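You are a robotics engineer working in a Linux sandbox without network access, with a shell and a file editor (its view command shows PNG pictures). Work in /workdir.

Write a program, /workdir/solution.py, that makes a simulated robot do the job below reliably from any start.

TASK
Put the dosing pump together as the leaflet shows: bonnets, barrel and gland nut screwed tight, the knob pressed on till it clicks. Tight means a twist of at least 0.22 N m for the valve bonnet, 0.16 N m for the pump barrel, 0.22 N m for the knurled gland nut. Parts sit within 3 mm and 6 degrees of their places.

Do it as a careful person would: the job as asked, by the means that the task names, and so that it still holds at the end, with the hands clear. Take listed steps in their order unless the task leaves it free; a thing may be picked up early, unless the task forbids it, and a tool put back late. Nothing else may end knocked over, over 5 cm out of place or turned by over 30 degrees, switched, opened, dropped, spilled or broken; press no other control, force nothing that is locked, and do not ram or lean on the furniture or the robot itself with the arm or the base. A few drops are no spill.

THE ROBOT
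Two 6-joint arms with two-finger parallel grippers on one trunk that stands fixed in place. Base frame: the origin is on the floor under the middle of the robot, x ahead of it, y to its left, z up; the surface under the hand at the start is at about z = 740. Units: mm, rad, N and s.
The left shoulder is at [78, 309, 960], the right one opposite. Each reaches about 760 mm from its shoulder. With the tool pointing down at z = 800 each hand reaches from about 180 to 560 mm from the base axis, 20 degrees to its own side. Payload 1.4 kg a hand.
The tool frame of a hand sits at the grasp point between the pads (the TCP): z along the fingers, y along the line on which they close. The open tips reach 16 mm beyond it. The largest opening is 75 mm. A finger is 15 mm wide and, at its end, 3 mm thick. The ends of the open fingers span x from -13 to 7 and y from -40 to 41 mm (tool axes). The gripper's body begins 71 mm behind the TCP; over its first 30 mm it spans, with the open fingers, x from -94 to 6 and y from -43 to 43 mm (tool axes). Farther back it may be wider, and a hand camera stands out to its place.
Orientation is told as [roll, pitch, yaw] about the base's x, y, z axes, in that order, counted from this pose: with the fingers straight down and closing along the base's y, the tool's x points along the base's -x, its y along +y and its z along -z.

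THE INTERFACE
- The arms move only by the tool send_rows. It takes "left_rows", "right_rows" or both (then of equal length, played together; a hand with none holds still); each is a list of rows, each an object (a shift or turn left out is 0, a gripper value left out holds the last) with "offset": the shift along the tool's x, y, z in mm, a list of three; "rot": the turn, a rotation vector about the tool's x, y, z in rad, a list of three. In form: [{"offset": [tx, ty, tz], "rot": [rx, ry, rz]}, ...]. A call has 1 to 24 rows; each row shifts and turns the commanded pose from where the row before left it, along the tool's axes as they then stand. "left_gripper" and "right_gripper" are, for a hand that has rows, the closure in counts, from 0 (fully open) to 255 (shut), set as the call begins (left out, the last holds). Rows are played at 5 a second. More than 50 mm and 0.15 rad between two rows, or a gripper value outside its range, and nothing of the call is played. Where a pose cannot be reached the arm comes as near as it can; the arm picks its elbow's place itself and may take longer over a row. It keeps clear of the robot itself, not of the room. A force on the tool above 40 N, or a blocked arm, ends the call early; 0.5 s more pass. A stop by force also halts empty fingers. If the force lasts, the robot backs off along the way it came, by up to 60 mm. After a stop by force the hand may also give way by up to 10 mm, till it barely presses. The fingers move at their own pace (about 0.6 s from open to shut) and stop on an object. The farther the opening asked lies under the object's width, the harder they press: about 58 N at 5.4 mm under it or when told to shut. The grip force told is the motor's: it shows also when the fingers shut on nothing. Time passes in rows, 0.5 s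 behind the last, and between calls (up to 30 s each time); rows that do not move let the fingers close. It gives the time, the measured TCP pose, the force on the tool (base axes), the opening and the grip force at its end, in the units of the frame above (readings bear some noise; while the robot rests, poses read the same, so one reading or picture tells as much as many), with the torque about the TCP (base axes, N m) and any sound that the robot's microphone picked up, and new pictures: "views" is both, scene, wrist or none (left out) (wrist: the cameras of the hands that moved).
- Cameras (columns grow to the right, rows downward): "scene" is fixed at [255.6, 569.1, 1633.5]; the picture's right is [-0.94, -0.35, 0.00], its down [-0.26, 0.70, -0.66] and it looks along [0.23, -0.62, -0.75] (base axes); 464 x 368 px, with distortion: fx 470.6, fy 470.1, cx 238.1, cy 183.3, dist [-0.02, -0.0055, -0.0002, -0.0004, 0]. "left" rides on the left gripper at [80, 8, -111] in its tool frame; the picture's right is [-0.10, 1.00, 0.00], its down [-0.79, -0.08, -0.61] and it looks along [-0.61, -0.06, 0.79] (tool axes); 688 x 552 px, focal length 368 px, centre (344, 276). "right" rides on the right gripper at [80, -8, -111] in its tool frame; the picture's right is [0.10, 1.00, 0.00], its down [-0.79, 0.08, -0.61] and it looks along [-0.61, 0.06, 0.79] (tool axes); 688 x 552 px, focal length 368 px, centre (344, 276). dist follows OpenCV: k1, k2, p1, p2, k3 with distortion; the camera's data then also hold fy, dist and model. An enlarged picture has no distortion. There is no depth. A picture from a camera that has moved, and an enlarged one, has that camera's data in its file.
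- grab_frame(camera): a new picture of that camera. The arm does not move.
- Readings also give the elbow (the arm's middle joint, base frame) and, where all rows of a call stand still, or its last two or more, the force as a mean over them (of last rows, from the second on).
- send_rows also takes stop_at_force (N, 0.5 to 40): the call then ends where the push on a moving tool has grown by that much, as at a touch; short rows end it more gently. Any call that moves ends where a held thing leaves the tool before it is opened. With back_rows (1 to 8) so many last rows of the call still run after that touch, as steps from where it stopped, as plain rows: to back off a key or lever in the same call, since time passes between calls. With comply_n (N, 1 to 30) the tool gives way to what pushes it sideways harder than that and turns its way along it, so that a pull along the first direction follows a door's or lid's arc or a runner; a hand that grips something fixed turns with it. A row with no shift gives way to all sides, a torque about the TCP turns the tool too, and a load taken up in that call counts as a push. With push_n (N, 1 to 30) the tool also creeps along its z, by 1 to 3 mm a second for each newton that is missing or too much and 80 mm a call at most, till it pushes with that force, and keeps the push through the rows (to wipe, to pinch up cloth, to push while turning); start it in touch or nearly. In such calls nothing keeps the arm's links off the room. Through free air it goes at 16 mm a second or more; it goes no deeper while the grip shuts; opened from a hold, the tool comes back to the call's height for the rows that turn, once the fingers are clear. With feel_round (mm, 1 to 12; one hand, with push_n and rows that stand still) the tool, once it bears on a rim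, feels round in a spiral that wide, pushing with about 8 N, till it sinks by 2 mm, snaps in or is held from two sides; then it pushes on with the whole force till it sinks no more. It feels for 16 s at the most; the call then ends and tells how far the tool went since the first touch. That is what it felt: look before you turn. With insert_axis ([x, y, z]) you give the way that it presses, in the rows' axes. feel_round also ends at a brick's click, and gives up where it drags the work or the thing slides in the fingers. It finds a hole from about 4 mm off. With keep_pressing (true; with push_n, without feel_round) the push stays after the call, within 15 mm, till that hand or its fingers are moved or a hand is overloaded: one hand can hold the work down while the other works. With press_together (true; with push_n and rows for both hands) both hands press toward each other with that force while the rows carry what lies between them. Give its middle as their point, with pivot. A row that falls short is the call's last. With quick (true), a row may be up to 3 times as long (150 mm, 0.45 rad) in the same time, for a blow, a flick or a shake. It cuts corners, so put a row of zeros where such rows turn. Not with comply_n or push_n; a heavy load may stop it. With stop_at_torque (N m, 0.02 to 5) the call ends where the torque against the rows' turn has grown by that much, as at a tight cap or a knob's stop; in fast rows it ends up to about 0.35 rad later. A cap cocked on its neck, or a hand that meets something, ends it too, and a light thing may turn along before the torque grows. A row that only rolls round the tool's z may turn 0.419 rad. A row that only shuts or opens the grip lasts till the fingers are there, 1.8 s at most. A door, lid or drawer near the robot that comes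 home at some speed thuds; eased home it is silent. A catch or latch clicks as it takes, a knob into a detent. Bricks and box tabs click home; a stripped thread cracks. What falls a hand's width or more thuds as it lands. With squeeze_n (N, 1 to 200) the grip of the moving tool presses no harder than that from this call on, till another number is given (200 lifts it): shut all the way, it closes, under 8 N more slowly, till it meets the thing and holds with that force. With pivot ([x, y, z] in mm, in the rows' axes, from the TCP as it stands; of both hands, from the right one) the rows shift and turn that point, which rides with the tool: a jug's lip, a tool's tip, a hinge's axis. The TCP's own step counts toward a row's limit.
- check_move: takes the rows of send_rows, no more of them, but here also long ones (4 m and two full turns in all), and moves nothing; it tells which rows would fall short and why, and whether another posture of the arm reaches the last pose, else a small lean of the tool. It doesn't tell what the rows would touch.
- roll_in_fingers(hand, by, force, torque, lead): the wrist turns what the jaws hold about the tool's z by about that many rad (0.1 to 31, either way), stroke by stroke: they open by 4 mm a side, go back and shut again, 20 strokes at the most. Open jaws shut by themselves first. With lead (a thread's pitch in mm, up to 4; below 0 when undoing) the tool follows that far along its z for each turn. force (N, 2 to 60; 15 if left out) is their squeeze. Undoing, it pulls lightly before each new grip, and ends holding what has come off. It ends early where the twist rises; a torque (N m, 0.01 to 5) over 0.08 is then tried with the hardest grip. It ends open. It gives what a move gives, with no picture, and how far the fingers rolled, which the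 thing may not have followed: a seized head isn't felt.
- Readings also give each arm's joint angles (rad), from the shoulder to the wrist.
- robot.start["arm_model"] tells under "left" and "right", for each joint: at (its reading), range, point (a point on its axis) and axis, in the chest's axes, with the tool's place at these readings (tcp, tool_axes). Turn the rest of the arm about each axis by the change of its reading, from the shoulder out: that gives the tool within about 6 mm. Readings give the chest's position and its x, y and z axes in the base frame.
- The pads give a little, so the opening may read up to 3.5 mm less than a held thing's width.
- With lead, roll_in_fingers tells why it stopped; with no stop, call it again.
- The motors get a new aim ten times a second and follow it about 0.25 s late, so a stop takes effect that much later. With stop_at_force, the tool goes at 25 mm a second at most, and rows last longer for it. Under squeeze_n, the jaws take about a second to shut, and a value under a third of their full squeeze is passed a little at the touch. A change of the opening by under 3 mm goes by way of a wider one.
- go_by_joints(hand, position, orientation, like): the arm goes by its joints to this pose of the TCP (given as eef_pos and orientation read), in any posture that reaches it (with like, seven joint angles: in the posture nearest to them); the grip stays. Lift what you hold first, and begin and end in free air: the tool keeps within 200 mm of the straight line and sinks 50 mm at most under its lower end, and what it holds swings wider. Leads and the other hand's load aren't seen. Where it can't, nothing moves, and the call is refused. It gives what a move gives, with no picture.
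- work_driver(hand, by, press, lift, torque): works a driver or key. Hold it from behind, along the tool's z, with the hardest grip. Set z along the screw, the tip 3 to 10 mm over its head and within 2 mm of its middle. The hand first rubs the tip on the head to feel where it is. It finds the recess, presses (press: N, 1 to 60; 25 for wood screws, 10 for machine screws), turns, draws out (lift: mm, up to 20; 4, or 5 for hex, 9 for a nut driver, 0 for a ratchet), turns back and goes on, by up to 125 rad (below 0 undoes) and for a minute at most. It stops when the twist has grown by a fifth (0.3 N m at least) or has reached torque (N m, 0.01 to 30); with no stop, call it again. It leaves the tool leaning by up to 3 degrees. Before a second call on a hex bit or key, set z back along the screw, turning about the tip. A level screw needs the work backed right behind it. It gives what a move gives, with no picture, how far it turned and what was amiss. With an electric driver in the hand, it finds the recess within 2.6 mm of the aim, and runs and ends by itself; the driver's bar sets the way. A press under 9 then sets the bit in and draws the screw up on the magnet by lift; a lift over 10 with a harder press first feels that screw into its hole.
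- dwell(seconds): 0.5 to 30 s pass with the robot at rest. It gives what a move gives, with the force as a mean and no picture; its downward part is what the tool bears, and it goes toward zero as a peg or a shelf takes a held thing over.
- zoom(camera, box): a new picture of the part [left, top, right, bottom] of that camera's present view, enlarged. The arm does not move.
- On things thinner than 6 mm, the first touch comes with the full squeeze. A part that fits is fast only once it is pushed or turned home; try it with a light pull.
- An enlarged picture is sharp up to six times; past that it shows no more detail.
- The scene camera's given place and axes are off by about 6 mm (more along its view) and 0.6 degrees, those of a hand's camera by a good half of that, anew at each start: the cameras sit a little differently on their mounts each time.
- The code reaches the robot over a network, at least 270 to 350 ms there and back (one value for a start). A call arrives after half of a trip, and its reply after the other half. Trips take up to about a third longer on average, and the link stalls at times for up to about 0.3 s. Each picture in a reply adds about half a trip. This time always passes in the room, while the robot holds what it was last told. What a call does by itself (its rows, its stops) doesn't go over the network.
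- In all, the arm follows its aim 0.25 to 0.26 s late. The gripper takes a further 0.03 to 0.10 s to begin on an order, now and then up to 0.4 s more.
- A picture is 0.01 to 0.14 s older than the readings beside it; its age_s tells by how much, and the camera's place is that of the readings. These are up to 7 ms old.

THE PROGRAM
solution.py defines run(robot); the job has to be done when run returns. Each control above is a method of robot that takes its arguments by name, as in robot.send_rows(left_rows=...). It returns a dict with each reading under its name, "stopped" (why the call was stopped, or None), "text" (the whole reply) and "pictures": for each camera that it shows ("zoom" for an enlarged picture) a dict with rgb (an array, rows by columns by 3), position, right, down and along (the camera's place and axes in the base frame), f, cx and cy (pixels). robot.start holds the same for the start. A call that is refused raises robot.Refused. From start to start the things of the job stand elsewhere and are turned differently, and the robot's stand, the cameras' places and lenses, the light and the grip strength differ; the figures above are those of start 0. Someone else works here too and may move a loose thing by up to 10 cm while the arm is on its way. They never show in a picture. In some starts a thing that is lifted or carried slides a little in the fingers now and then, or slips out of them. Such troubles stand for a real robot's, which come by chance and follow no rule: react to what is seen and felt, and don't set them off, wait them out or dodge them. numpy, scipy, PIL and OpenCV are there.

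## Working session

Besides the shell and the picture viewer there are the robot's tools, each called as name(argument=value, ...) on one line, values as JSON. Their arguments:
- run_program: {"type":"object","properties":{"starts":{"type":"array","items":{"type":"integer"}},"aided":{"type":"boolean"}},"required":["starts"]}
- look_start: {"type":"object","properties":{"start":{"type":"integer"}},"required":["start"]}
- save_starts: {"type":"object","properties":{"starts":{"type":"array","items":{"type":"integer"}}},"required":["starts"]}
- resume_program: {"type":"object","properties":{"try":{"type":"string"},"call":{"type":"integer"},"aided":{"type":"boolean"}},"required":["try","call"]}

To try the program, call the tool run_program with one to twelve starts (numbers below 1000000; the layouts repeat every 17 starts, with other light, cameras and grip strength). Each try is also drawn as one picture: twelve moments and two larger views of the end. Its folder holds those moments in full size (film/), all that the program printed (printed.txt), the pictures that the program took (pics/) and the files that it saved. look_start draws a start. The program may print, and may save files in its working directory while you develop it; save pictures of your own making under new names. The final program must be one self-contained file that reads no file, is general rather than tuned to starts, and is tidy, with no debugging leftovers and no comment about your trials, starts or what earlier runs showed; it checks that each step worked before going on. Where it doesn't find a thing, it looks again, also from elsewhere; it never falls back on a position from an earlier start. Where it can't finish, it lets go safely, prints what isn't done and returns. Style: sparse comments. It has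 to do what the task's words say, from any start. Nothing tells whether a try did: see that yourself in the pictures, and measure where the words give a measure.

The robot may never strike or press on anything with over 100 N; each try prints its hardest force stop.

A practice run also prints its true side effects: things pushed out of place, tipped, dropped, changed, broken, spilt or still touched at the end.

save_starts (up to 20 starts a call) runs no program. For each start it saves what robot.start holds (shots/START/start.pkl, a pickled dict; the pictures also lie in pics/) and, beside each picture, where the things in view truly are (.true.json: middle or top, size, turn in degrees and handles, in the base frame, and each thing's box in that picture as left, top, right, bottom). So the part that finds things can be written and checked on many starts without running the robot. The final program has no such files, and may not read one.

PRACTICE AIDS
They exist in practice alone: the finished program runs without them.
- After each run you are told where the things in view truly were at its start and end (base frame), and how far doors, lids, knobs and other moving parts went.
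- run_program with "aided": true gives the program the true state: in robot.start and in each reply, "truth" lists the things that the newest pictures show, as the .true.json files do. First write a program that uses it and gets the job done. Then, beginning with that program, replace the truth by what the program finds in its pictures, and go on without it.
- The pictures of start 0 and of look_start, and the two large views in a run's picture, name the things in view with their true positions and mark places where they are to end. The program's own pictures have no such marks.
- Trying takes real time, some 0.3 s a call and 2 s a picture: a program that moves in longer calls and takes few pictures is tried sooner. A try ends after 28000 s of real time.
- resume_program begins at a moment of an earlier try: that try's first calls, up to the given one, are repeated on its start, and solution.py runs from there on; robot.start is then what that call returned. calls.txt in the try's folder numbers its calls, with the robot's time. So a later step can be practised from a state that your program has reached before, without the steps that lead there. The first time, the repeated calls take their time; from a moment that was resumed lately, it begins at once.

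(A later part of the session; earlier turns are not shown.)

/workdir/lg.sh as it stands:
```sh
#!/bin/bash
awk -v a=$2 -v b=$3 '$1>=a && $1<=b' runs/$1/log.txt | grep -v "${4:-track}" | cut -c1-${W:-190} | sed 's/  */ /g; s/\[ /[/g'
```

```bash
cd /workdir; for r in 19 21 22 24 27; do echo == $r; grep "TROUBLE\|screwed\|GIVE\|SLID\|SEARCH\|Trace\|CPU" runs/028_start$r/log.txt | cut -c1-130; done
```

```text
== 19
203   screwed 765.23 True
269   screwed 728.26 True
363   screwed 754.77 True
497   screwed 731.51 True
516 CPU 359.56 1990.98 515
== 21
25 TROUBLE the seat isn't where it was
26 SEARCH seat [584.62 236.57 747.4 ]
164   screwed 732.69 True
226   screwed 735.04 True
305   screwed 730.83 True
339 TROUBLE the piston doesn't go in
349    SLID
349 TROUBLE the piston has slid in the fingers
369 TROUBLE the piston doesn't go in
375    SLID
375 TROUBLE the piston has slid in the fingers
499   screwed 729.44 True
520 CPU 344.55 2019.85 515
== 22
167   screwed 728.92 True
231   screwed 729.22 True
313   screwed 717.24 True
426   screwed 736.11 True
445 CPU 309.85 1785.03 552
== 24
178   screwed 729.45 True
247   screwed 729.89 True
284 TROUBLE the barrel doesn't go in
297 TROUBLE the ring doesn't sit right
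327 TROUBLE the ring doesn't come over its place
336 TROUBLE the left arm was stopped: stopped in row 7 (left hand): the force on the tool passed its limit at 47 N (the readings a
345 TROUBLE the left arm was stopped: stopped in row 7 (left hand): the force on the tool passed its limit at 55 N (the readings a
360 TROUBLE the ring fell from the fingers
361 SEARCH ring [481.45  94.39 834.19]
369 TROUBLE the ring can't be reached
370 SEARCH ring [422.15  63.51 749.47]
463   screwed 720.07 True
584   screwed 730.85 True
611 CPU 387.24 2273.59 555
== 27
190   screwed 735.25 True
263   screwed 755.85 True
352   screwed 726.72 True
360 TROUBLE the piston fell from the fingers
361 SEARCH piston [ 502.27 -106.69  934.45]
396 SEARCH piston None
404 TROUBLE the fingers don't get round the piston
410 TROUBLE the fingers don't get round the piston
418 TROUBLE the piston didn't come between the fingers
420 SEARCH piston [ 502.16 -200.08  761.75]
443 TROUBLE the piston isn't where it was
444 SEARCH piston [309.84 -30.2  751.81]
494 TROUBLE the bush fell from the fingers
495 SEARCH bush [ 538.69 -100.2   925.95]
502 TROUBLE the bush isn't where it was
503 SEARCH bush [ 620.86 -244.13  747.37]
509 TROUBLE the bush isn't where it was
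510 SEARCH bush [ 621.42 -246.68  747.13]
516 TROUBLE the bush isn't where it was
517 SEARCH bush [ 621.08 -246.6   746.32]
524 TROUBLE the fingers don't get round the bush
558 TROUBLE the bush doesn't sit right
583 TROUBLE the nut was moved
616   screwed 106.77 True
620 TROUBLE the nut doesn't come tight in its place
646   screwed 123.48 True
650 TROUBLE the nut doesn't come tight in its place
665   screwed 126.37 True
669 TROUBLE the nut doesn't come tight in its place
685   screwed 129.91 True
689 TROUBLE the nut doesn't come tight in its place
705   screwed 133.73 True
709 TROUBLE the nut doesn't come tight in its place
725   screwed 137.12 True
729 TROUBLE the nut doesn't come tight in its place
746   screwed 140.72 True
750 TROUBLE the nut doesn't come tight in its place
765   screwed 143.43 True
769 TROUBLE the nut doesn't come tight in its place
785   screwed 146.73 True
789 TROUBLE the nut doesn't come tight in its place
789 GIVE UP the nut doesn't come tight in its place
792 CPU 976.49 3612.67 577
```

View /workdir/runs/028_start27/film.png

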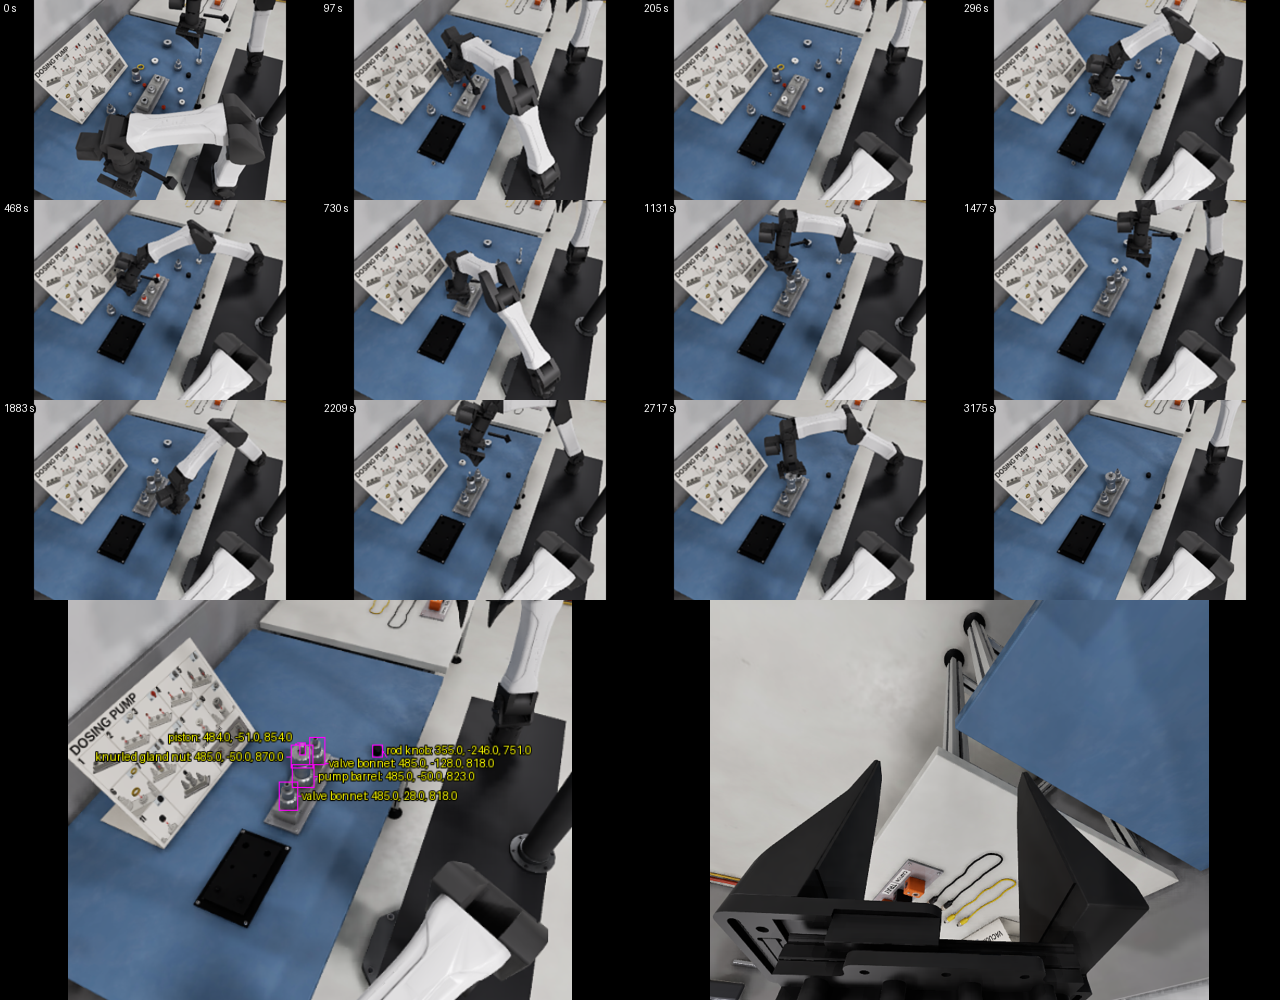

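```bash
cd /workdir && W=210 ./lg.sh 028_start27 353 470 "track\|CHECKP"
```

```text
357 down [-0.94 -1.29 -0.6 ]
358 shut 10.80 57.60
360 STOP stopped in row 14 (right hand): the held thing left the tool; the commanded pose is now the measured one []
360 TROUBLE the piston fell from the fingers
361 SEARCH piston [502.27 -106.69 934.45]
363 stray? piston 0.34 0.68 [735.13 -226.69 753.95] [-0.07 -1. 0.01]
364 stray? piston 0.34 0.68 [735.11 -226.68 754.52] [-0.07 -1. 0.01]
365 stray? piston 0.34 0.67 [734.68 -226.64 753.87] [-0.07 -1. 0.01]
368 stray? piston 0.35 0.60 [505.26 -192.18 761.44] [0.45 0.89 0.05]
369 stray? piston 0.28 0.52 [509.46 -195.71 754.38] [0.53 0.84 -0.1 ]
370 stray? piston 0.29 0.53 [512.02 -199.36 753.6 ] [0.6 0.79 -0.09]
377 stray? piston 0.34 0.54 [476.7 -190.91 786.21] [0.44 0.87 -0.2 ]
378 stray? piston 0.39 0.63 [482.86 -190.9 782.55] [0.45 0.88 -0.13]
379 stray? piston 0.48 0.65 [514.47 -189.53 753.5 ] [0.48 0.88 -0.04]
387 stray? piston 0.17 0.42 [512.79 -286.82 744.81] [0.37 -0.92 -0.13]
388 stray? piston 0.36 0.66 [483.76 -238.49 756.07] [0.22 -0.82 -0.53]
389 stray? piston 0.29 0.58 [505.46 -264.75 728.45] [0.36 -0.69 -0.63]
392 sits? piston False [0. 0. 0.] False [([513.0, -192.0, 755.0], 151.0, 91)]
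394 sits? piston False [0. 0. 0.] False [([513.0, -192.0, 755.0], 151.0, 91)]
396 sits? piston False [0. 0. 0.] False [([513.0, -192.0, 755.0], 151.0, 91)]
396 SEARCH piston None
400 stray? piston 0.58 1.00 [506.74 -193.77 759.47] [0.41 0.9 0.14]
400 fetch piston inf 11.12 19
400 take piston [502.15 -200.07 761.75] 1.57 right [117.14 66.04 82.14]
404 down [5.1 2.12 14.28]
404 TROUBLE the fingers don't get round the piston
406 fetch piston inf 11.12 19
406 take piston [502.15 -200.07 761.75] 1.57 right [117.14 66.04 82.14]
410 down [1.84 1.63 13.9 ]
410 TROUBLE the fingers don't get round the piston
412 fetch piston inf 11.34 19
412 take piston [502.15 -200.07 761.75] 2.95 right [127.14 66.04 82.14]
417 down [0.65 0.93 -1.09]
418 shut 0.00 39.50
418 TROUBLE the piston didn't come between the fingers
420 SEARCH piston [502.16 -200.08 761.75]
422 stray? piston 0.62 1.00 [541.17 -206.23 751.1 ] [0.23 0.96 -0.12]
422 fetch piston inf 11.75 29
422 take piston [541.71 -205.94 751.5 ] 3.21 right [-102. -103.59 -97. ]
426 down [-0.26 0.35 -0.56]
427 shut 10.90 58.70
431 load piston 0.46 [-2.73 -0.2 4.35] [-2.71 1.47 7.91]
432 load piston 0.37 [-3.06 -0.04 4.59] [-2.47 0.84 7.35]
432 hover [16.91 4.99 6.35] [77.21 -104.62]
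435 gate [0.19 0.44 1.34] [0.06 0.21 -0.02 -0.03 0.27 -0.18]
436 reading [-0.16 -0.2 4.23]
440 set down piston False [0. 0. 0.] [([327.0, -26.0, 752.0], 170.0, 97)]
440 fetch piston 8.01 5.73 49
440 take piston [309.84 -30.2 751.81] 3.61 right [-44.02 77.23 -97.02]
443 TROUBLE the piston isn't where it was
444 SEARCH piston [309.84 -30.2 751.81]
446 stray? piston 0.40 0.77 [325.36 -29.02 754.3 ] [-0.09 -0.99 -0.14]
447 stray? piston 0.36 0.72 [326.22 -28.33 753. ] [-0.07 -0.98 -0.18]
448 stray? piston 0.32 0.67 [321.71 -27.68 753.41] [-0.17 -0.95 -0.25]
450 stray? piston 0.49 0.87 [324.12 -27.25 751.19] [-0.15 -0.98 -0.13]
451 stray? piston 0.39 0.80 [326.39 -27.16 756.39] [-0.09 -1. 0.04]
452 stray? piston 0.41 0.79 [326.23 -28.06 752.67] [-0.09 -0.99 -0.14]
454 stray? piston 0.66 1.03 [323.08 -29.05 754.31] [-0.13 -0.99 -0.1 ]
454 fetch piston 6.53 4.01 48
454 take piston [324.53 -28.52 753.07] 1.78 right [-45.1 82.54 -96.1 ]
457 down [1.21 0.08 -1.14]
458 shut 10.80 58.10
462 load piston 0.60 [-1.88 0.02 3.15] [0.17 0.42 0.17]
462 hover [18.43 3.49 7.27] [-37.79 -45.49]
464 gate [1.23 -0.5 0.78] [0.24 0.14 -0.1 0.05 0.14 0.1 ]
465 reading [-0.21 1.43 2.32]
468 set down piston True [5.63 1.8 -0. ] [([319.0, -22.0, 792.0], 81.0, 0)]
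468 fetch piston 1.03 inf 78
468 take piston [315.42 -26.77 792.5 ] 0.52 right [-25. 121.94 0. ]
```

```bash
cd /workdir && W=210 ./lg.sh 028_start27 471 622 "track\|CHECKP\| turn "; cat tr.py; python tr.py 028_start27 bush 480 620; python tr.py 028_start27 piston 350 480
```

```text
473 down [1.19 1.09 1.78]
474 shut 10.70 57.90
477 load piston 0.80 [0.97 -0.04 -3.4 ] [0.68 0.27 0.33]
477 hover [10.83 -0.75 14.82] [145.13 -25.72]
480 gate [0.73 0.45 -2.15] [0.02 -0.29 0.02 0.24 0.06 0.04]
481 halfway [0.92 0.65 6.46]
482 reading [0.79 0.09 -0.78]
482 seen [0.79 0.09 -0.78] [-0.3, 0.3, 0.6] [([486.0, -50.0, 856.0], 105.0, 0)]
485 sits? piston True [4.6 -1.19 -0.02] 3.98 [([486.0, -49.0, 854.0], 105.0, 2)]
487 sits? piston True [2.14 0.9 0.02] 2.46 [([486.0, -49.0, 854.0], 105.0, 2)]
487 fetch bush 0.35 inf 31
487 take bush [564.71 -283.64 746.56] 0.33 right [25. 1.86 0. ]
491 down [0.29 0.5 0.7 ]
492 shut 36.80 57.80
494 STOP stopped in row 10 (right hand): the held thing left the tool; the commanded pose is now the measured one []
494 TROUBLE the bush fell from the fingers
495 SEARCH bush [538.69 -100.2 925.95]
497 stray? bush 0.62 1.04 [627.44 -246.8 738.9 ] [0.01 -0. 1. ]
498 sits? piston True [2.48 1.46 0.02] 2.30 [([486.0, -49.0, 854.0], 105.0, 2)]
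499 sits? piston True [2.25 1.35 0.02] 2.41 [([486.0, -49.0, 854.0], 105.0, 2)]
499 fetch bush 0.39 inf 25
499 take bush [620.86 -244.13 747.37] 0.33 right [30. 5.69 0. ]
502 TROUBLE the bush isn't where it was
503 SEARCH bush [620.86 -244.13 747.37]
505 stray? bush 0.60 1.02 [627.7 -247.27 738.87] [0.01 0. 1. ]
506 sits? piston True [2.42 1.26 0.01] 3.02 [([486.0, -49.0, 854.0], 105.0, 2)]
506 fetch bush 1.12 inf 25
506 take bush [621.42 -246.68 747.13] 0.38 right [35. 5.43 0. ]
509 TROUBLE the bush isn't where it was
510 SEARCH bush [621.42 -246.68 747.13]
512 stray? bush 0.60 1.01 [626.96 -247.45 739.31] [0.01 0. 1. ]
513 sits? piston True [2.53 1.59 0.01] 3.79 [([486.0, -49.0, 854.0], 105.0, 2)]
513 fetch bush 2.17 inf 25
513 take bush [621.09 -246.6 746.31] 1.43 right [35. 5.44 0. ]
516 TROUBLE the bush isn't where it was
517 SEARCH bush [621.08 -246.6 746.32]
519 stray? bush 0.60 1.02 [626.88 -247.69 739.09] [0. 0. 1.]
520 sits? piston True [2.52 1.5 0.01] 3.28 [([486.0, -49.0, 854.0], 105.0, 2)]
520 fetch bush 2.54 inf 25
520 take bush [621.71 -247.05 747.02] 2.18 right [-30. -109.61 0. ]
524 down [6.73 -2.27 6.61]
524 TROUBLE the fingers don't get round the bush
534 sits? piston True [2.62 1.69 0.02] 2.32 [([486.0, -49.0, 854.0], 105.0, 2)]
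534 fetch bush 2.98 inf 24
534 take bush [623.75 -247.24 743.79] 2.69 right [-25. 120.35 0. ]
537 down [-0.24 -1.53 4.44]
539 down [0.65 0.88 -0.08]
540 shut 36.70 57.70
543 load bush 0.69 [-1.45 -0.04 2.02] [-1.16 0.62 -0.53]
543 hover [3.55 -1.2 -10.01] [145.12 -24.33]
545 gate [0.12 -0.96 -1.93] [0.02 -0.39 -0.12 0.06 -0.14 -0.12]
546 halfway [1.53 2. 0.28]
547 reading [1.33 0.63 2.71]
548 pushed [2.51 -1.19 1.03] [-3.6, -1.2, 7.6]
550 load bush 0.56 [0.46 0.1 -2.06] [0.72 0.93 0.35]
550 seen [3.41 -0.83 2.82] [-4.2, -0.4, 6.1] [([488.0, -51.0, 871.0], 50.0, 178)]
554 sits? bush True [2.69 -2.15 -1.49] 1.09 [([490.0, -51.0, 871.0], 49.0, 180)]
556 sits? bush True [3.41 -1.74 2.1 ] 0.29 [([490.0, -51.0, 871.0], 49.0, 180)]
557 sits? bush True [4.23 -1.47 1.31] 0.86 [([490.0, -51.0, 871.0], 49.0, 180)]
558 sits? bush True [4.6 -0.95 0.66] 0.96 [([490.0, -51.0, 871.0], 49.0, 180)]
558 TROUBLE the bush doesn't sit right
560 sits? piston True [7.55 -1.21 0.02] 4.20 [([489.0, -51.0, 853.0], 104.0, 5)]
561 sits? piston True [7.54 -1.24 0.02] 4.71 [([489.0, -51.0, 853.0], 104.0, 5)]
561 fetch bush 0.84 inf 64
561 take bush [486.75 -56.03 864.43] 0.44 right [-20. 144.76 0. ]
564 down [0.96 -0.78 -2.28]
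565 shut 36.10 57.80
568 load bush 0.65 [-0.51 -0.01 -0.17] [4.39 2.16 1.93]
568 hover [1.6 0.44 -20.42] [145.14 -25.14]
569 gate [0.68 -1.6 -0.97] [0.31 -0.23 0.24 -0.24 0.13 -0.1 ]
571 gate [0.42 -1.52 1.11] [0.12 0.57 -0.83 0.64 -0.07 -0.07]
572 halfway [2.45 0.02 0.03]
573 reading [1.94 2.53 5.96]
574 reading [-2.32 0.01 2.26]
575 load bush 0.71 [0.01 -0.16 -0.01] [0.41 -0.11 0.19]
575 seen [-2.15 -1.53 2.64] [-0.3, -0.7, 0.9] [([482.0, -51.0, 872.0], 33.0, 176)]
578 sits? bush True [-2.19 -1.81 0.39] 3.85 [([482.0, -51.0, 871.0], 38.0, 180)]
580 sits? piston True [-4.34 -2.85 -0.12] 3.37 [([483.0, -51.0, 854.0], 105.0, 4)]
580 fetch nut 0.18 inf 33
580 take nut [550.94 -453.49 751.61] 0.13 right [25. -17.36 0. ]
583 stray? nut 0.68 1.10 [473.21 -475.24 752.87] [-0.01 0.02 1. ]
583 MOVED nut [550.98 -453.49 751.6 ] [473.26 -475.17 752.53]
583 TROUBLE the nut was moved
585 sits? piston True [-4.99 -2.64 -0.09] 0.96 [([483.0, -51.0, 854.0], 105.0, 4)]
585 fetch nut 0.16 inf 33
585 take nut [473.31 -475.1 752.53] 0.11 right [25. -22.97 0. ]
588 down [0.84 -0.82 2.21]
589 shut 50.40 58.00
592 load nut 0.70 [0.71 -0.07 -0.59] [-0.5 0.87 0.24]
592 hover [3.98 -2.3 -18.96] [30.13 25.45]
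594 gate [-0.03 0.2 0.3 ] [-0.06 -0.04 0.14 -0.11 -0.1 -0.11]
595 halfway [1.92 1.25 5.01]
596 reading [0.4 -0.25 0.74]
596 seen [0.4 -0.25 0.74] [0.5, -0.7, 1.1] [([485.0, -50.0, 871.0], -63.0, 0)]
599 sits? nut True [0.29 -0.57 0.54] 0.73 [([485.0, -50.0, 871.0], -63.0, 0)]
599 screw nut right [15. 125.13 -64.87 45.13]
604 shut 50.50 29.20 [3.65 -2.23 -10.43]
606 STOP stopped in row 6 (right hand): the torque grew by the amount asked; the commanded pose is now the measured one []
616 screwed 106.77 True
616 sits? nut True [0.97 0.6 5.71] 0.35 [([485.0, -50.0, 870.0], -170.0, 0)]
618 sits? nut True [0.5 -0. 6.73] 0.31 [([485.0, -50.0, 870.0], -170.0, 0)]
619 sits? nut True [0.06 -0.3 7.47] 0.59 [([485.0, -50.0, 870.0], -170.0, 0)]
620 sits? nut True [0.12 -0.25 7.43] 1.01 [([485.0, -50.0, 870.0], -170.0, 0)]
620 TROUBLE the nut doesn't come tight in its place
621 screw nut right [15. 125.14 -64.86 45.14]
from lib import *
L=getlog(sys.argv[1]); last={}
for i,(n,kw,e) in enumerate(L):
    if len(sys.argv)>3 and not int(sys.argv[3])<=i<=int(sys.argv[4]): continue
    T=[(tuple(int(x) for x in t['centre']),t['tilt']) for t in e.get('truth') or [] if sys.argv[2] in t['name']]
    new=[t for t in T if t not in last]; last.update(dict.fromkeys(T))
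    if new: print(i,new,end='; ')
print()
480 [((570, -278, 748), 0)]; 492 [((570, -277, 748), 0)]; 493 [((578, -280, 777), 2)]; 494 [((633, -240, 747), 180)]; 537 [((632, -241, 747), 180)]; 540 [((632, -241, 748), 180)]; 541 [((635, -240, 764), 180)]; 542 [((492, -53, 934), 173)]; 543 [((490, -50, 923), 176)]; 544 [((489, -50, 934), 174)]; 545 [((487, -50, 921), 177)]; 546 [((485, -49, 891), 179)]; 547 [((486, -50, 871), 179)]; 549 [((488, -51, 871), 178)]; 551 [((490, -50, 871), 178)]; 552 [((490, -51, 871), 180)]; 565 [((488, -52, 872), 179)]; 566 [((488, -52, 915), 178)]; 567 [((495, -55, 941), 175)]; 568 [((494, -50, 914), 177)]; 569 [((493, -53, 923), 175)]; 570 [((498, -52, 933), 173)]; 571 [((493, -53, 925), 175)]; 572 [((487, -51, 892), 176)]; 573 [((486, -49, 876), 176)]; 574 [((482, -51, 872), 176)]; 576 [((483, -50, 872), 176)]; 577 [((482, -51, 871), 180)]; 596 [((483, -51, 870), 180)]; 598 [((483, -51, 871), 180)]; 604 [((484, -51, 870), 180)]; 
350 [((336, -373, 792), 0)]; 358 [((336, -374, 793), 1)]; 359 [((337, -374, 818), 1)]; 360 [((513, -192, 755), 91)]; 418 [((515, -191, 755), 91)]; 419 [((546, -201, 752), 96)]; 427 [((545, -200, 752), 96)]; 428 [((556, -200, 782), 95)]; 429 [((502, -124, 917), 100)]; 430 [((322, -23, 795), 92)]; 431 [((327, -24, 771), 93)]; 433 [((321, -31, 778), 90)]; 434 [((318, -31, 775), 91)]; 435 [((312, -29, 756), 93)]; 436 [((312, -30, 754), 93)]; 437 [((322, -26, 757), 94)]; 438 [((322, -27, 752), 96)]; 439 [((327, -26, 752), 97)]; 458 [((328, -26, 752), 96)]; 459 [((344, -20, 783), 98)]; 460 [((359, -13, 872), 101)]; 461 [((324, -16, 833), 5)]; 462 [((327, -21, 812), 5)]; 463 [((323, -22, 819), 4)]; 464 [((313, -27, 796), 1)]; 465 [((312, -26, 793), 1)]; 466 [((318, -23, 794), 2)]; 467 [((319, -22, 792), 0)]; 474 [((319, -22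, 793), 1)]; 475 [((327, -18, 820), 3)]; 476 [((482, -44, 970), 9)]; 477 [((490, -49, 947), 6)]; 478 [((487, -49, 963), 8)]; 479 [((485, -48, 957), 7)]; 480 [((484, -49, 920), 2)]; 
```

```bash
cd /workdir && W=210 ./lg.sh 028_start24 248 400 "track\|CHECKP\| turn "; python tr.py 028_start24 ring 248 400; python tr.py 028_start24 barrel 268 300
```

```text
252 down [0.32 0.12 -0.89]
253 shut 37.50 59.90
256 load ring 0.71 [0.03 0.18 0.21] [-0.08 0.25 0.04]
256 hover [-2.42 -3.66 -5.15] [53.25 30.3 ]
258 gate [-0.52 1.09 0.58] [-0.09 0.04 0.02 0.04 0.05 0.1 ]
259 reading [0.66 -0.39 1.4 ]
259 seen [0.66 -0.39 1.4 ] [-0.7, 0.2, 3.6] [([486.0, 100.0, 798.0], 46.0, 0)]
262 sits? ring True [0.69 -0.22 0.33] 0.63 [([486.0, 100.0, 798.0], 46.0, 0)]
262 fetch barrel 1.12 inf 52
262 take barrel [563.07 -111.98 779.73] 0.17 right [35. 20.47 0. ]
266 down [0.09 -0.82 -1.21]
267 shut 39.60 59.40
270 load barrel 0.62 [0.41 0.12 0.13] [-0.56 -0.17 0.4 ]
270 hover [-2.71 -0.15 2.02] [43.19 36.03]
271 gate [-2.77 -2.27 -6.85] [0.05 -0.3 -0.77 0.25 0.19 0.02]
273 gate [-3.25 -4.36 -5.11] [0.08 0.03 -0.84 -0.18 0.01 0.19]
275 gate [-0.96 -2.85 -2.68] [0.14 -0.09 -0.23 -0.26 0.04 0.18]
277 gate [-2.99 -2.87 -4.14] [-0. -0.07 -0.51 -0.26 -0.1 -0.2 ]
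279 gate [0.05 1.36 -1.26] [-0.01 -0.07 -0.26 0.57 0.14 -0.16]
280 reading [-0.43 2.13 13.3 ]
282 reading [-0.45 0.96 11.51]
283 reading [-0.31 -0.87 9.95]
284 load barrel 0.62 [0.57 -0.11 -0.45] [-1.85 0.27 1.41]
284 seen [0.15 -0.79 9.57] [-1.1, -0.4, 4.8] [([485.0, 99.0, 840.0], 131.0, 2)]
284 TROUBLE the barrel doesn't go in
293 load barrel 0.58 [0.4 -0.02 -0.61] [-0.08 0.1 0.07]
294 load barrel 0.10 [0.41 0.19 -0.33] [1.16 0.79 -0.88]
294 sits? ring False [0. 0. 0.] False [([486.0, 21.0, 822.0], 69.0, 0)]
295 load barrel 0.59 [0.39 -0.14 -0.81] [0.23 0.03 -0.18]
295 sits? ring True [0.01 -1.33 -2.88] 2.75 [([429.0, 69.0, 749.0], 10.0, 16)]
296 load barrel 0.63 [0.47 0.05 -0.51] [-0.27 -0.18 0.21]
297 load barrel 0.11 [0.81 -0.06 -2.48] [1.12 0.26 -0.86]
297 sits? ring False [0.09 -1.49 -3.19] False [([486.0, 21.0, 822.0], 69.0, 0)]
297 TROUBLE the ring doesn't sit right
299 load barrel 0.62 [0.3 0.01 -0.61] [-0.02 0.08 0.01]
299 hover [-6.39 -3.75 -8.52] [54.04 38.42]
300 gate [-0.84 -1.81 -0.9 ] [-0.07 -0.02 -0.01 -0.41 -0.26 0.02]
301 reading [1.41 2.06 3.03]
304 set down barrel True [1.04 0.65 0.3 ] [([318.0, 50.0, 780.0], 142.0, 0)]
304 fetch ring 0.54 inf 60
304 take ring [479.81 95.93 789.92] 0.54 left [15. -10.94 0. ]
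310 down [-0.9 -0.17 -0.11]
311 shut 39.30 60.80
315 load ring 0.46 [-2.73 -0.3 3.55] [-0.03 0.59 0.01]
316 load ring 0.41 [-0.63 -0.02 0.46] [-1.24 0.83 0.35]
316 hover [0.22 0.27 -28.16] [-26.08 14.88]
319 gate [-3.06 1.04 -16.62] [0.33 -1.98 -0.41 1.07 1.02 1.78]
321 gate [-3.14 1.08 -16.23] [0.11 -2.21 0.2 0.38 0.8 1.82]
323 gate [-3.3 1.14 -15.82] [0.12 -1.91 -0.27 0.77 0.89 1.93]
325 gate [-3.21 1.45 -15.34] [0.09 -1.6 -0.74 1.18 0.7 2. ]
327 gate [-3.1 1.67 -15.05] [0.04 -1.89 -0.11 0.53 0.51 2.08]
327 TROUBLE the ring doesn't come over its place
336 STOP stopped in row 7 (left hand): the force on the tool passed its limit at 47 N (the readings are from after the stop); the commanded pose is now the measured one []
336 TROUBLE the left arm was stopped: stopped in row 7 (left hand): the force on the tool passed its limit at 47 N (the readings are from after the stop); the commanded pose is now the measured one
345 STOP stopped in row 7 (left hand): the force on the tool passed its limit at 55 N (the readings are from after the stop); the commanded pose is now the measured one []
345 TROUBLE the left arm was stopped: stopped in row 7 (left hand): the force on the tool passed its limit at 55 N (the readings are from after the stop); the commanded pose is now the measured one
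355 load ring 0.32 [2.62 0.47 -4.31] [3.2 -3.89 -0.62]
356 load ring 0.30 [3.42 0.06 -4.95] [2.02 -3.01 -0.42]
356 hover [-5.03 2.5 -24.6 ] [-26.08 14.88]
359 gate [-4.6 2.46 -13.48] [-0.72 -1.43 -0.68 0.6 -1.82 0.26]
360 STOP stopped in row 7 (left hand): the held thing left the tool; the commanded pose is now the measured one []
360 TROUBLE the ring fell from the fingers
361 SEARCH ring [481.45 94.39 834.19]
363 stray? ring 0.76 1.24 [422.37 64.13 749.2 ] [-0.28 0.01 0.96]
363 fetch ring inf inf 0
363 drag ring 2.12 left [0.58 -0.38 -0.72] [-0.43 -0.89 0.12] [-58.61 38.28 0. ]
366 above [0.94 -1.37 6.15] [([485.0, 179.0, 822.0], -58.0, 0), ([486.0, 21.0, 822.0], 69.0, 0), ([429.0, 69.0, 749.0], 10.0, 16)]
368 dragged [2.11 -2.15 -6.16] [0.2, -0.6, -0.5] [([485.0, 179.0, 822.0], -58.0, 0), ([486.0, 21.0, 822.0], 69.0, 0), ([388.0, 94.0, 744.0], 19.0, 0)]
369 TROUBLE the ring can't be reached
370 SEARCH ring [422.15 63.51 749.47]
373 stray? ring 0.83 1.31 [380.12 90.97 745.16] [0.01 0.01 1. ]
373 fetch ring 1.42 inf 56
373 take ring [380.56 89.97 743.96] 1.42 left [15. -3.25 0. ]
376 down [-3.06 1.64 -0.01]
378 down [-4.16 0.96 0.34]
380 down [-3.46 0.2 0.33]
381 shut 36.90 59.60
384 load ring 0.75 [-0.59 -0.09 -1.35] [0.02 0.31 -0. ]
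384 hover [-1.54 0.97 -12.02] [-26.06 14.43]
385 gate [-0.6 -0.24 -3.58] [-0.12 -0.81 0.58 -0.38 -0.12 0.21]
386 reading [-0.26 -0.07 0.9 ]
386 seen [-0.26 -0.07 0.9 ] [2.5, -1.1, 0.5] [([484.0, 100.0, 798.0], -5.0, 0)]
389 sits? ring True [-0.06 -0.04 -0.35] 0.90 [([485.0, 100.0, 798.0], -5.0, 0)]
389 fetch barrel 0.00 inf 78
389 take barrel [311.81 46.18 781.44] 0.00 left [15. -45.24 0. ]
393 down [-0.83 -0.38 -1.02]
394 shut 39.40 60.70
397 load barrel 0.63 [-1.76 0.01 -0.58] [0.75 0.89 -0.19]
397 hover [-0.74 2.46 -11.52] [-26.1 14.12]
398 gate [-3.55 1.52 -3.04] [-0.05 -0.21 -0.28 -0.35 -0.13 -0.18]
400 gate [1.57 -0.55 0.95] [0.08 0.27 -0.3 0.56 0.04 -0.2 ]
248 [((485, 179, 822), 0), ((486, 21, 822), 0)]; 251 [((424, -260, 744), 0)]; 254 [((422, -261, 765), 0)]; 255 [((480, 102, 833), 7)]; 256 [((483, 96, 812), 5)]; 257 [((485, 94, 817), 6)]; 258 [((485, 101, 808), 2)]; 259 [((486, 100, 798), 0)]; 271 [((484, 99, 798), 0)]; 272 [((484, 96, 801), 11)]; 273 [((479, 84, 795), 41)]; 274 [((480, 84, 795), 40)]; 276 [((481, 83, 795), 41)]; 277 [((481, 84, 795), 41)]; 279 [((481, 84, 796), 42)]; 280 [((481, 85, 795), 41)]; 283 [((480, 85, 795), 41)]; 285 [((477, 86, 796), 41)]; 286 [((476, 85, 795), 41)]; 287 [((469, 82, 795), 36)]; 288 [((438, 68, 767), 50)]; 289 [((429, 69, 749), 16)]; 367 [((426, 71, 752), 26)]; 368 [((388, 94, 744), 0)]; 369 [((387, 95, 744), 0)]; 381 [((387, 92, 744), 0)]; 382 [((383, 95, 755), 1)]; 383 [((482, 100, 828), 6)]; 384 [((483, 101, 806), 3)]; 385 [((484, 100, 804), 2)]; 386 [((484, 100, 798), 0)]; 388 [((485, 100, 798), 0)]; 390 [((485, 99, 798), 0)]; 
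268 [((561, -112, 787), 2)]; 269 [((470, 102, 865), 7)]; 270 [((481, 102, 858), 4)]; 271 [((483, 99, 839), 2)]; 272 [((480, 97, 849), 6)]; 273 [((482, 97, 841), 3)]; 274 [((478, 96, 846), 6)]; 275 [((484, 98, 843), 3)]; 276 [((477, 94, 844), 6)]; 277 [((482, 99, 842), 3)]; 278 [((477, 95, 845), 6)]; 279 [((485, 102, 845), 2)]; 280 [((485, 102, 844), 1)]; 282 [((485, 101, 842), 1)]; 283 [((485, 99, 840), 2)]; 285 [((480, 94, 841), 4)]; 286 [((476, 90, 842), 5)]; 287 [((470, 85, 843), 7)]; 288 [((464, 79, 843), 9)]; 289 [((457, 73, 842), 11)]; 290 [((452, 68, 845), 12)]; 291 [((446, 64, 846), 14)]; 292 [((440, 58, 846), 15)]; 293 [((437, 66, 928), 8)]; 294 [((437, 67, 929), 8)]; 295 [((469, 58, 895), 2)]; 296 [((441, 102, 891), 3)]; 298 [((313, 46, 801), 7)]; 299 [((310, 47, 784), 4)]; 300 [((315, 47, 781), 2)]; 
```

```bash
cd /workdir && W=210 ./lg.sh 028_start21 306 400 "track\|CHECKP\| turn "; python tr.py 028_start21 piston 325 400
```

```text
313 down [-0.5 0.71 -0.56]
314 shut 11.50 53.90
317 load piston 0.71 [-2.24 0.04 -0.07] [0.26 0. -0.5 ]
317 hover [-1.92 1.91 1.25] [59.24 61.66]
318 gate [0.36 -0.77 0.04] [0.05 0.11 0.11 -0.43 0.02 0.15]
319 reading [1.01 1.61 0.68]
323 set down piston False [0. -0. 0.] [([316.0, 126.0, 792.0], -132.0, 0)]
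323 fetch piston 0.33 inf 78
323 take piston [311.01 121.61 792.5 ] 0.30 left [15. -35.43 0. ]
329 down [-0.3 0.26 0.47]
330 shut 10.90 54.10
333 load piston 0.73 [1.01 -0.1 -2.66] [0.02 -0.29 -0.01]
333 hover [0.41 1.63 -0.79] [-7.39 15.25]
334 gate [-0.44 0.39 -0.31] [-0.11 -0.22 0.29 -0.32 -0.3 -0.06]
335 halfway [12.98 -2.03 15.2 ]
337 reading [9.64 -1.73 15.22]
339 reading [8.43 -1.12 -0.52]
339 seen [8.43 -1.12 -0.52] [2.2, -0.4, 1.6] [([489.0, 249.0, 856.0], -105.0, 6)]
339 TROUBLE the piston doesn't go in
349 load piston 0.73 [4.37 0.22 -3.48] [-7.27 -0.47 2.52]
349 SLID
349 hover [-8.07 4.6 -1.6 ] [-7.38 22.97]
349 TROUBLE the piston has slid in the fingers
352 load piston 0.72 [1.65 0.76 -3.28] [-0.03 0.6 0.01]
352 hover [-0.09 0.99 -1.28] [-35.78 23.08]
353 gate [0.48 -0.39 0.23] [0.1 0.04 -0.02 0.12 0.11 -0.12]
354 reading [-1.08 -0.7 0.11]
357 set down piston True [-0.11 1.92 0.03] [([311.0, 125.0, 792.0], -133.0, 0)]
357 fetch piston 0.03 inf 78
357 take piston [308.81 121.22 792.53] 0.00 left [15. -35.73 0. ]
361 down [0.53 0.31 -0.29]
362 shut 11.00 53.60
365 load piston 0.73 [0.92 -0.06 -2.71] [-0.15 -0.23 0.04]
365 hover [-0.39 2.66 -2.33] [-7.4 15.1]
366 gate [-0.44 0.04 0.7 ] [-0.12 0.15 -0.07 -0.05 -0.25 -0.13]
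367 halfway [21.1 -3.19 21.88]
369 reading [15.85 -2.27 41.75]
369 seen [15.85 -2.27 41.75] [-4.7, -0.2, 23.6] [([493.0, 248.0, 902.0], -106.0, 10)]
369 TROUBLE the piston doesn't go in
374 load piston 0.27 [-5.87 -1.32 10.8 ] [-6.17 -0.37 2.05]
375 load piston 0.68 [7.54 0.37 -5.89] [-13.81 -0.46 5.75]
375 SLID
375 hover [-17.75 6.22 -1.34] [-7.39 30.1 ]
375 TROUBLE the piston has slid in the fingers
378 load piston 0.73 [2.53 0.53 -5.09] [-0.12 -0.05 0.07]
378 hover [0.14 1.59 -1.16] [-35.99 30.3 ]
379 gate [0.79 -0.44 0.84] [0.01 0.09 0.04 0.04 -0.07 -0.19]
380 reading [0.33 -0.72 -0.9 ]
383 set down piston True [-0.93 2.22 -0.02] [([372.0, 82.0, 792.0], -135.0, 0)]
383 fetch piston 0.09 inf 78
383 take piston [369.4 76.5 792.48] 0.09 left [25. -35.86 0. ]
387 down [-0.09 0.69 -0.99]
388 shut 11.20 54.10
391 load piston 0.73 [0. -0.18 -2.1 ] [-0.15 -0.61 0.07]
391 hover [1.3 0.3 -0.66] [-7.41 25. ]
392 gate [0.12 -0.62 0.04] [-0.11 0.11 -0.18 0.2 -0.07 -0.06]
393 halfway [1.35 0.33 2.11]
394 reading [0.55 0.12 -0.9 ]
394 seen [0.55 0.12 -0.9 ] [-1.3, -0.1, 0.5] [([485.0, 250.0, 854.0], -107.0, 0)]
397 sits? piston True [-1.11 0.78 0. ] 1.60 [([485.0, 250.0, 854.0], -107.0, 0)]
398 sits? piston True [0.02 1.17 -0.02] 3.98 [([485.0, 250.0, 854.0], -107.0, 0)]
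398 fetch bush 0.20 inf 62
398 take bush [432.89 -60.04 748.51] 0.20 left [20. -44.01 0. ]
325 [((316, 126, 792), 0)]; 331 [((315, 126, 816), 0)]; 332 [((488, 253, 952), 6)]; 333 [((487, 254, 930), 4)]; 334 [((484, 251, 921), 1)]; 335 [((489, 249, 894), 6)]; 337 [((489, 249, 872), 6)]; 339 [((489, 249, 856), 6)]; 340 [((489, 249, 861), 6)]; 341 [((489, 249, 867), 6)]; 342 [((489, 249, 874), 6)]; 343 [((489, 249, 880), 6)]; 344 [((489, 249, 888), 6)]; 345 [((490, 249, 906), 6)]; 346 [((492, 249, 926), 5)]; 347 [((495, 250, 948), 4)]; 348 [((485, 255, 953), 13)]; 349 [((484, 256, 930), 10)]; 350 [((485, 255, 946), 8)]; 351 [((316, 130, 826), 7)]; 352 [((315, 128, 806), 3)]; 353 [((313, 125, 798), 0)]; 354 [((310, 124, 793), 1)]; 355 [((311, 124, 793), 1)]; 356 [((311, 125, 792), 0)]; 362 [((311, 125, 793), 0)]; 363 [((310, 126, 816), 0)]; 364 [((488, 254, 952), 6)]; 365 [((486, 255, 929), 4)]; 366 [((484, 251, 922), 1)]; 367 [((493, 248, 902), 11)]; 369 [((493, 248, 902), 10)]; 370 [((494, 248, 919), 9)]; 371 [((495, 248, 937), 9)]; 372 [((498, 248, 957), 8)]; 373 [((482, 255, 954), 20)]; 374 [((479, 257, 930), 18)]; 375 [((479, 256, 930), 18)]; 376 [((481, 257, 948), 15)]; 377 [((376, 88, 828), 6)]; 378 [((374, 85, 807), 3)]; 379 [((372, 82, 799), 1)]; 380 [((371, 81, 793), 1)]; 382 [((372, 82, 792), 0)]; 388 [((372, 82, 793), 0)]; 389 [((373, 82, 815), 0)]; 390 [((489, 244, 951), 7)]; 391 [((488, 248, 930), 4)]; 392 [((485, 248, 921), 2)]; 393 [((484, 250, 880), 1)]; 394 [((485, 250, 854), 0)]; 
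```

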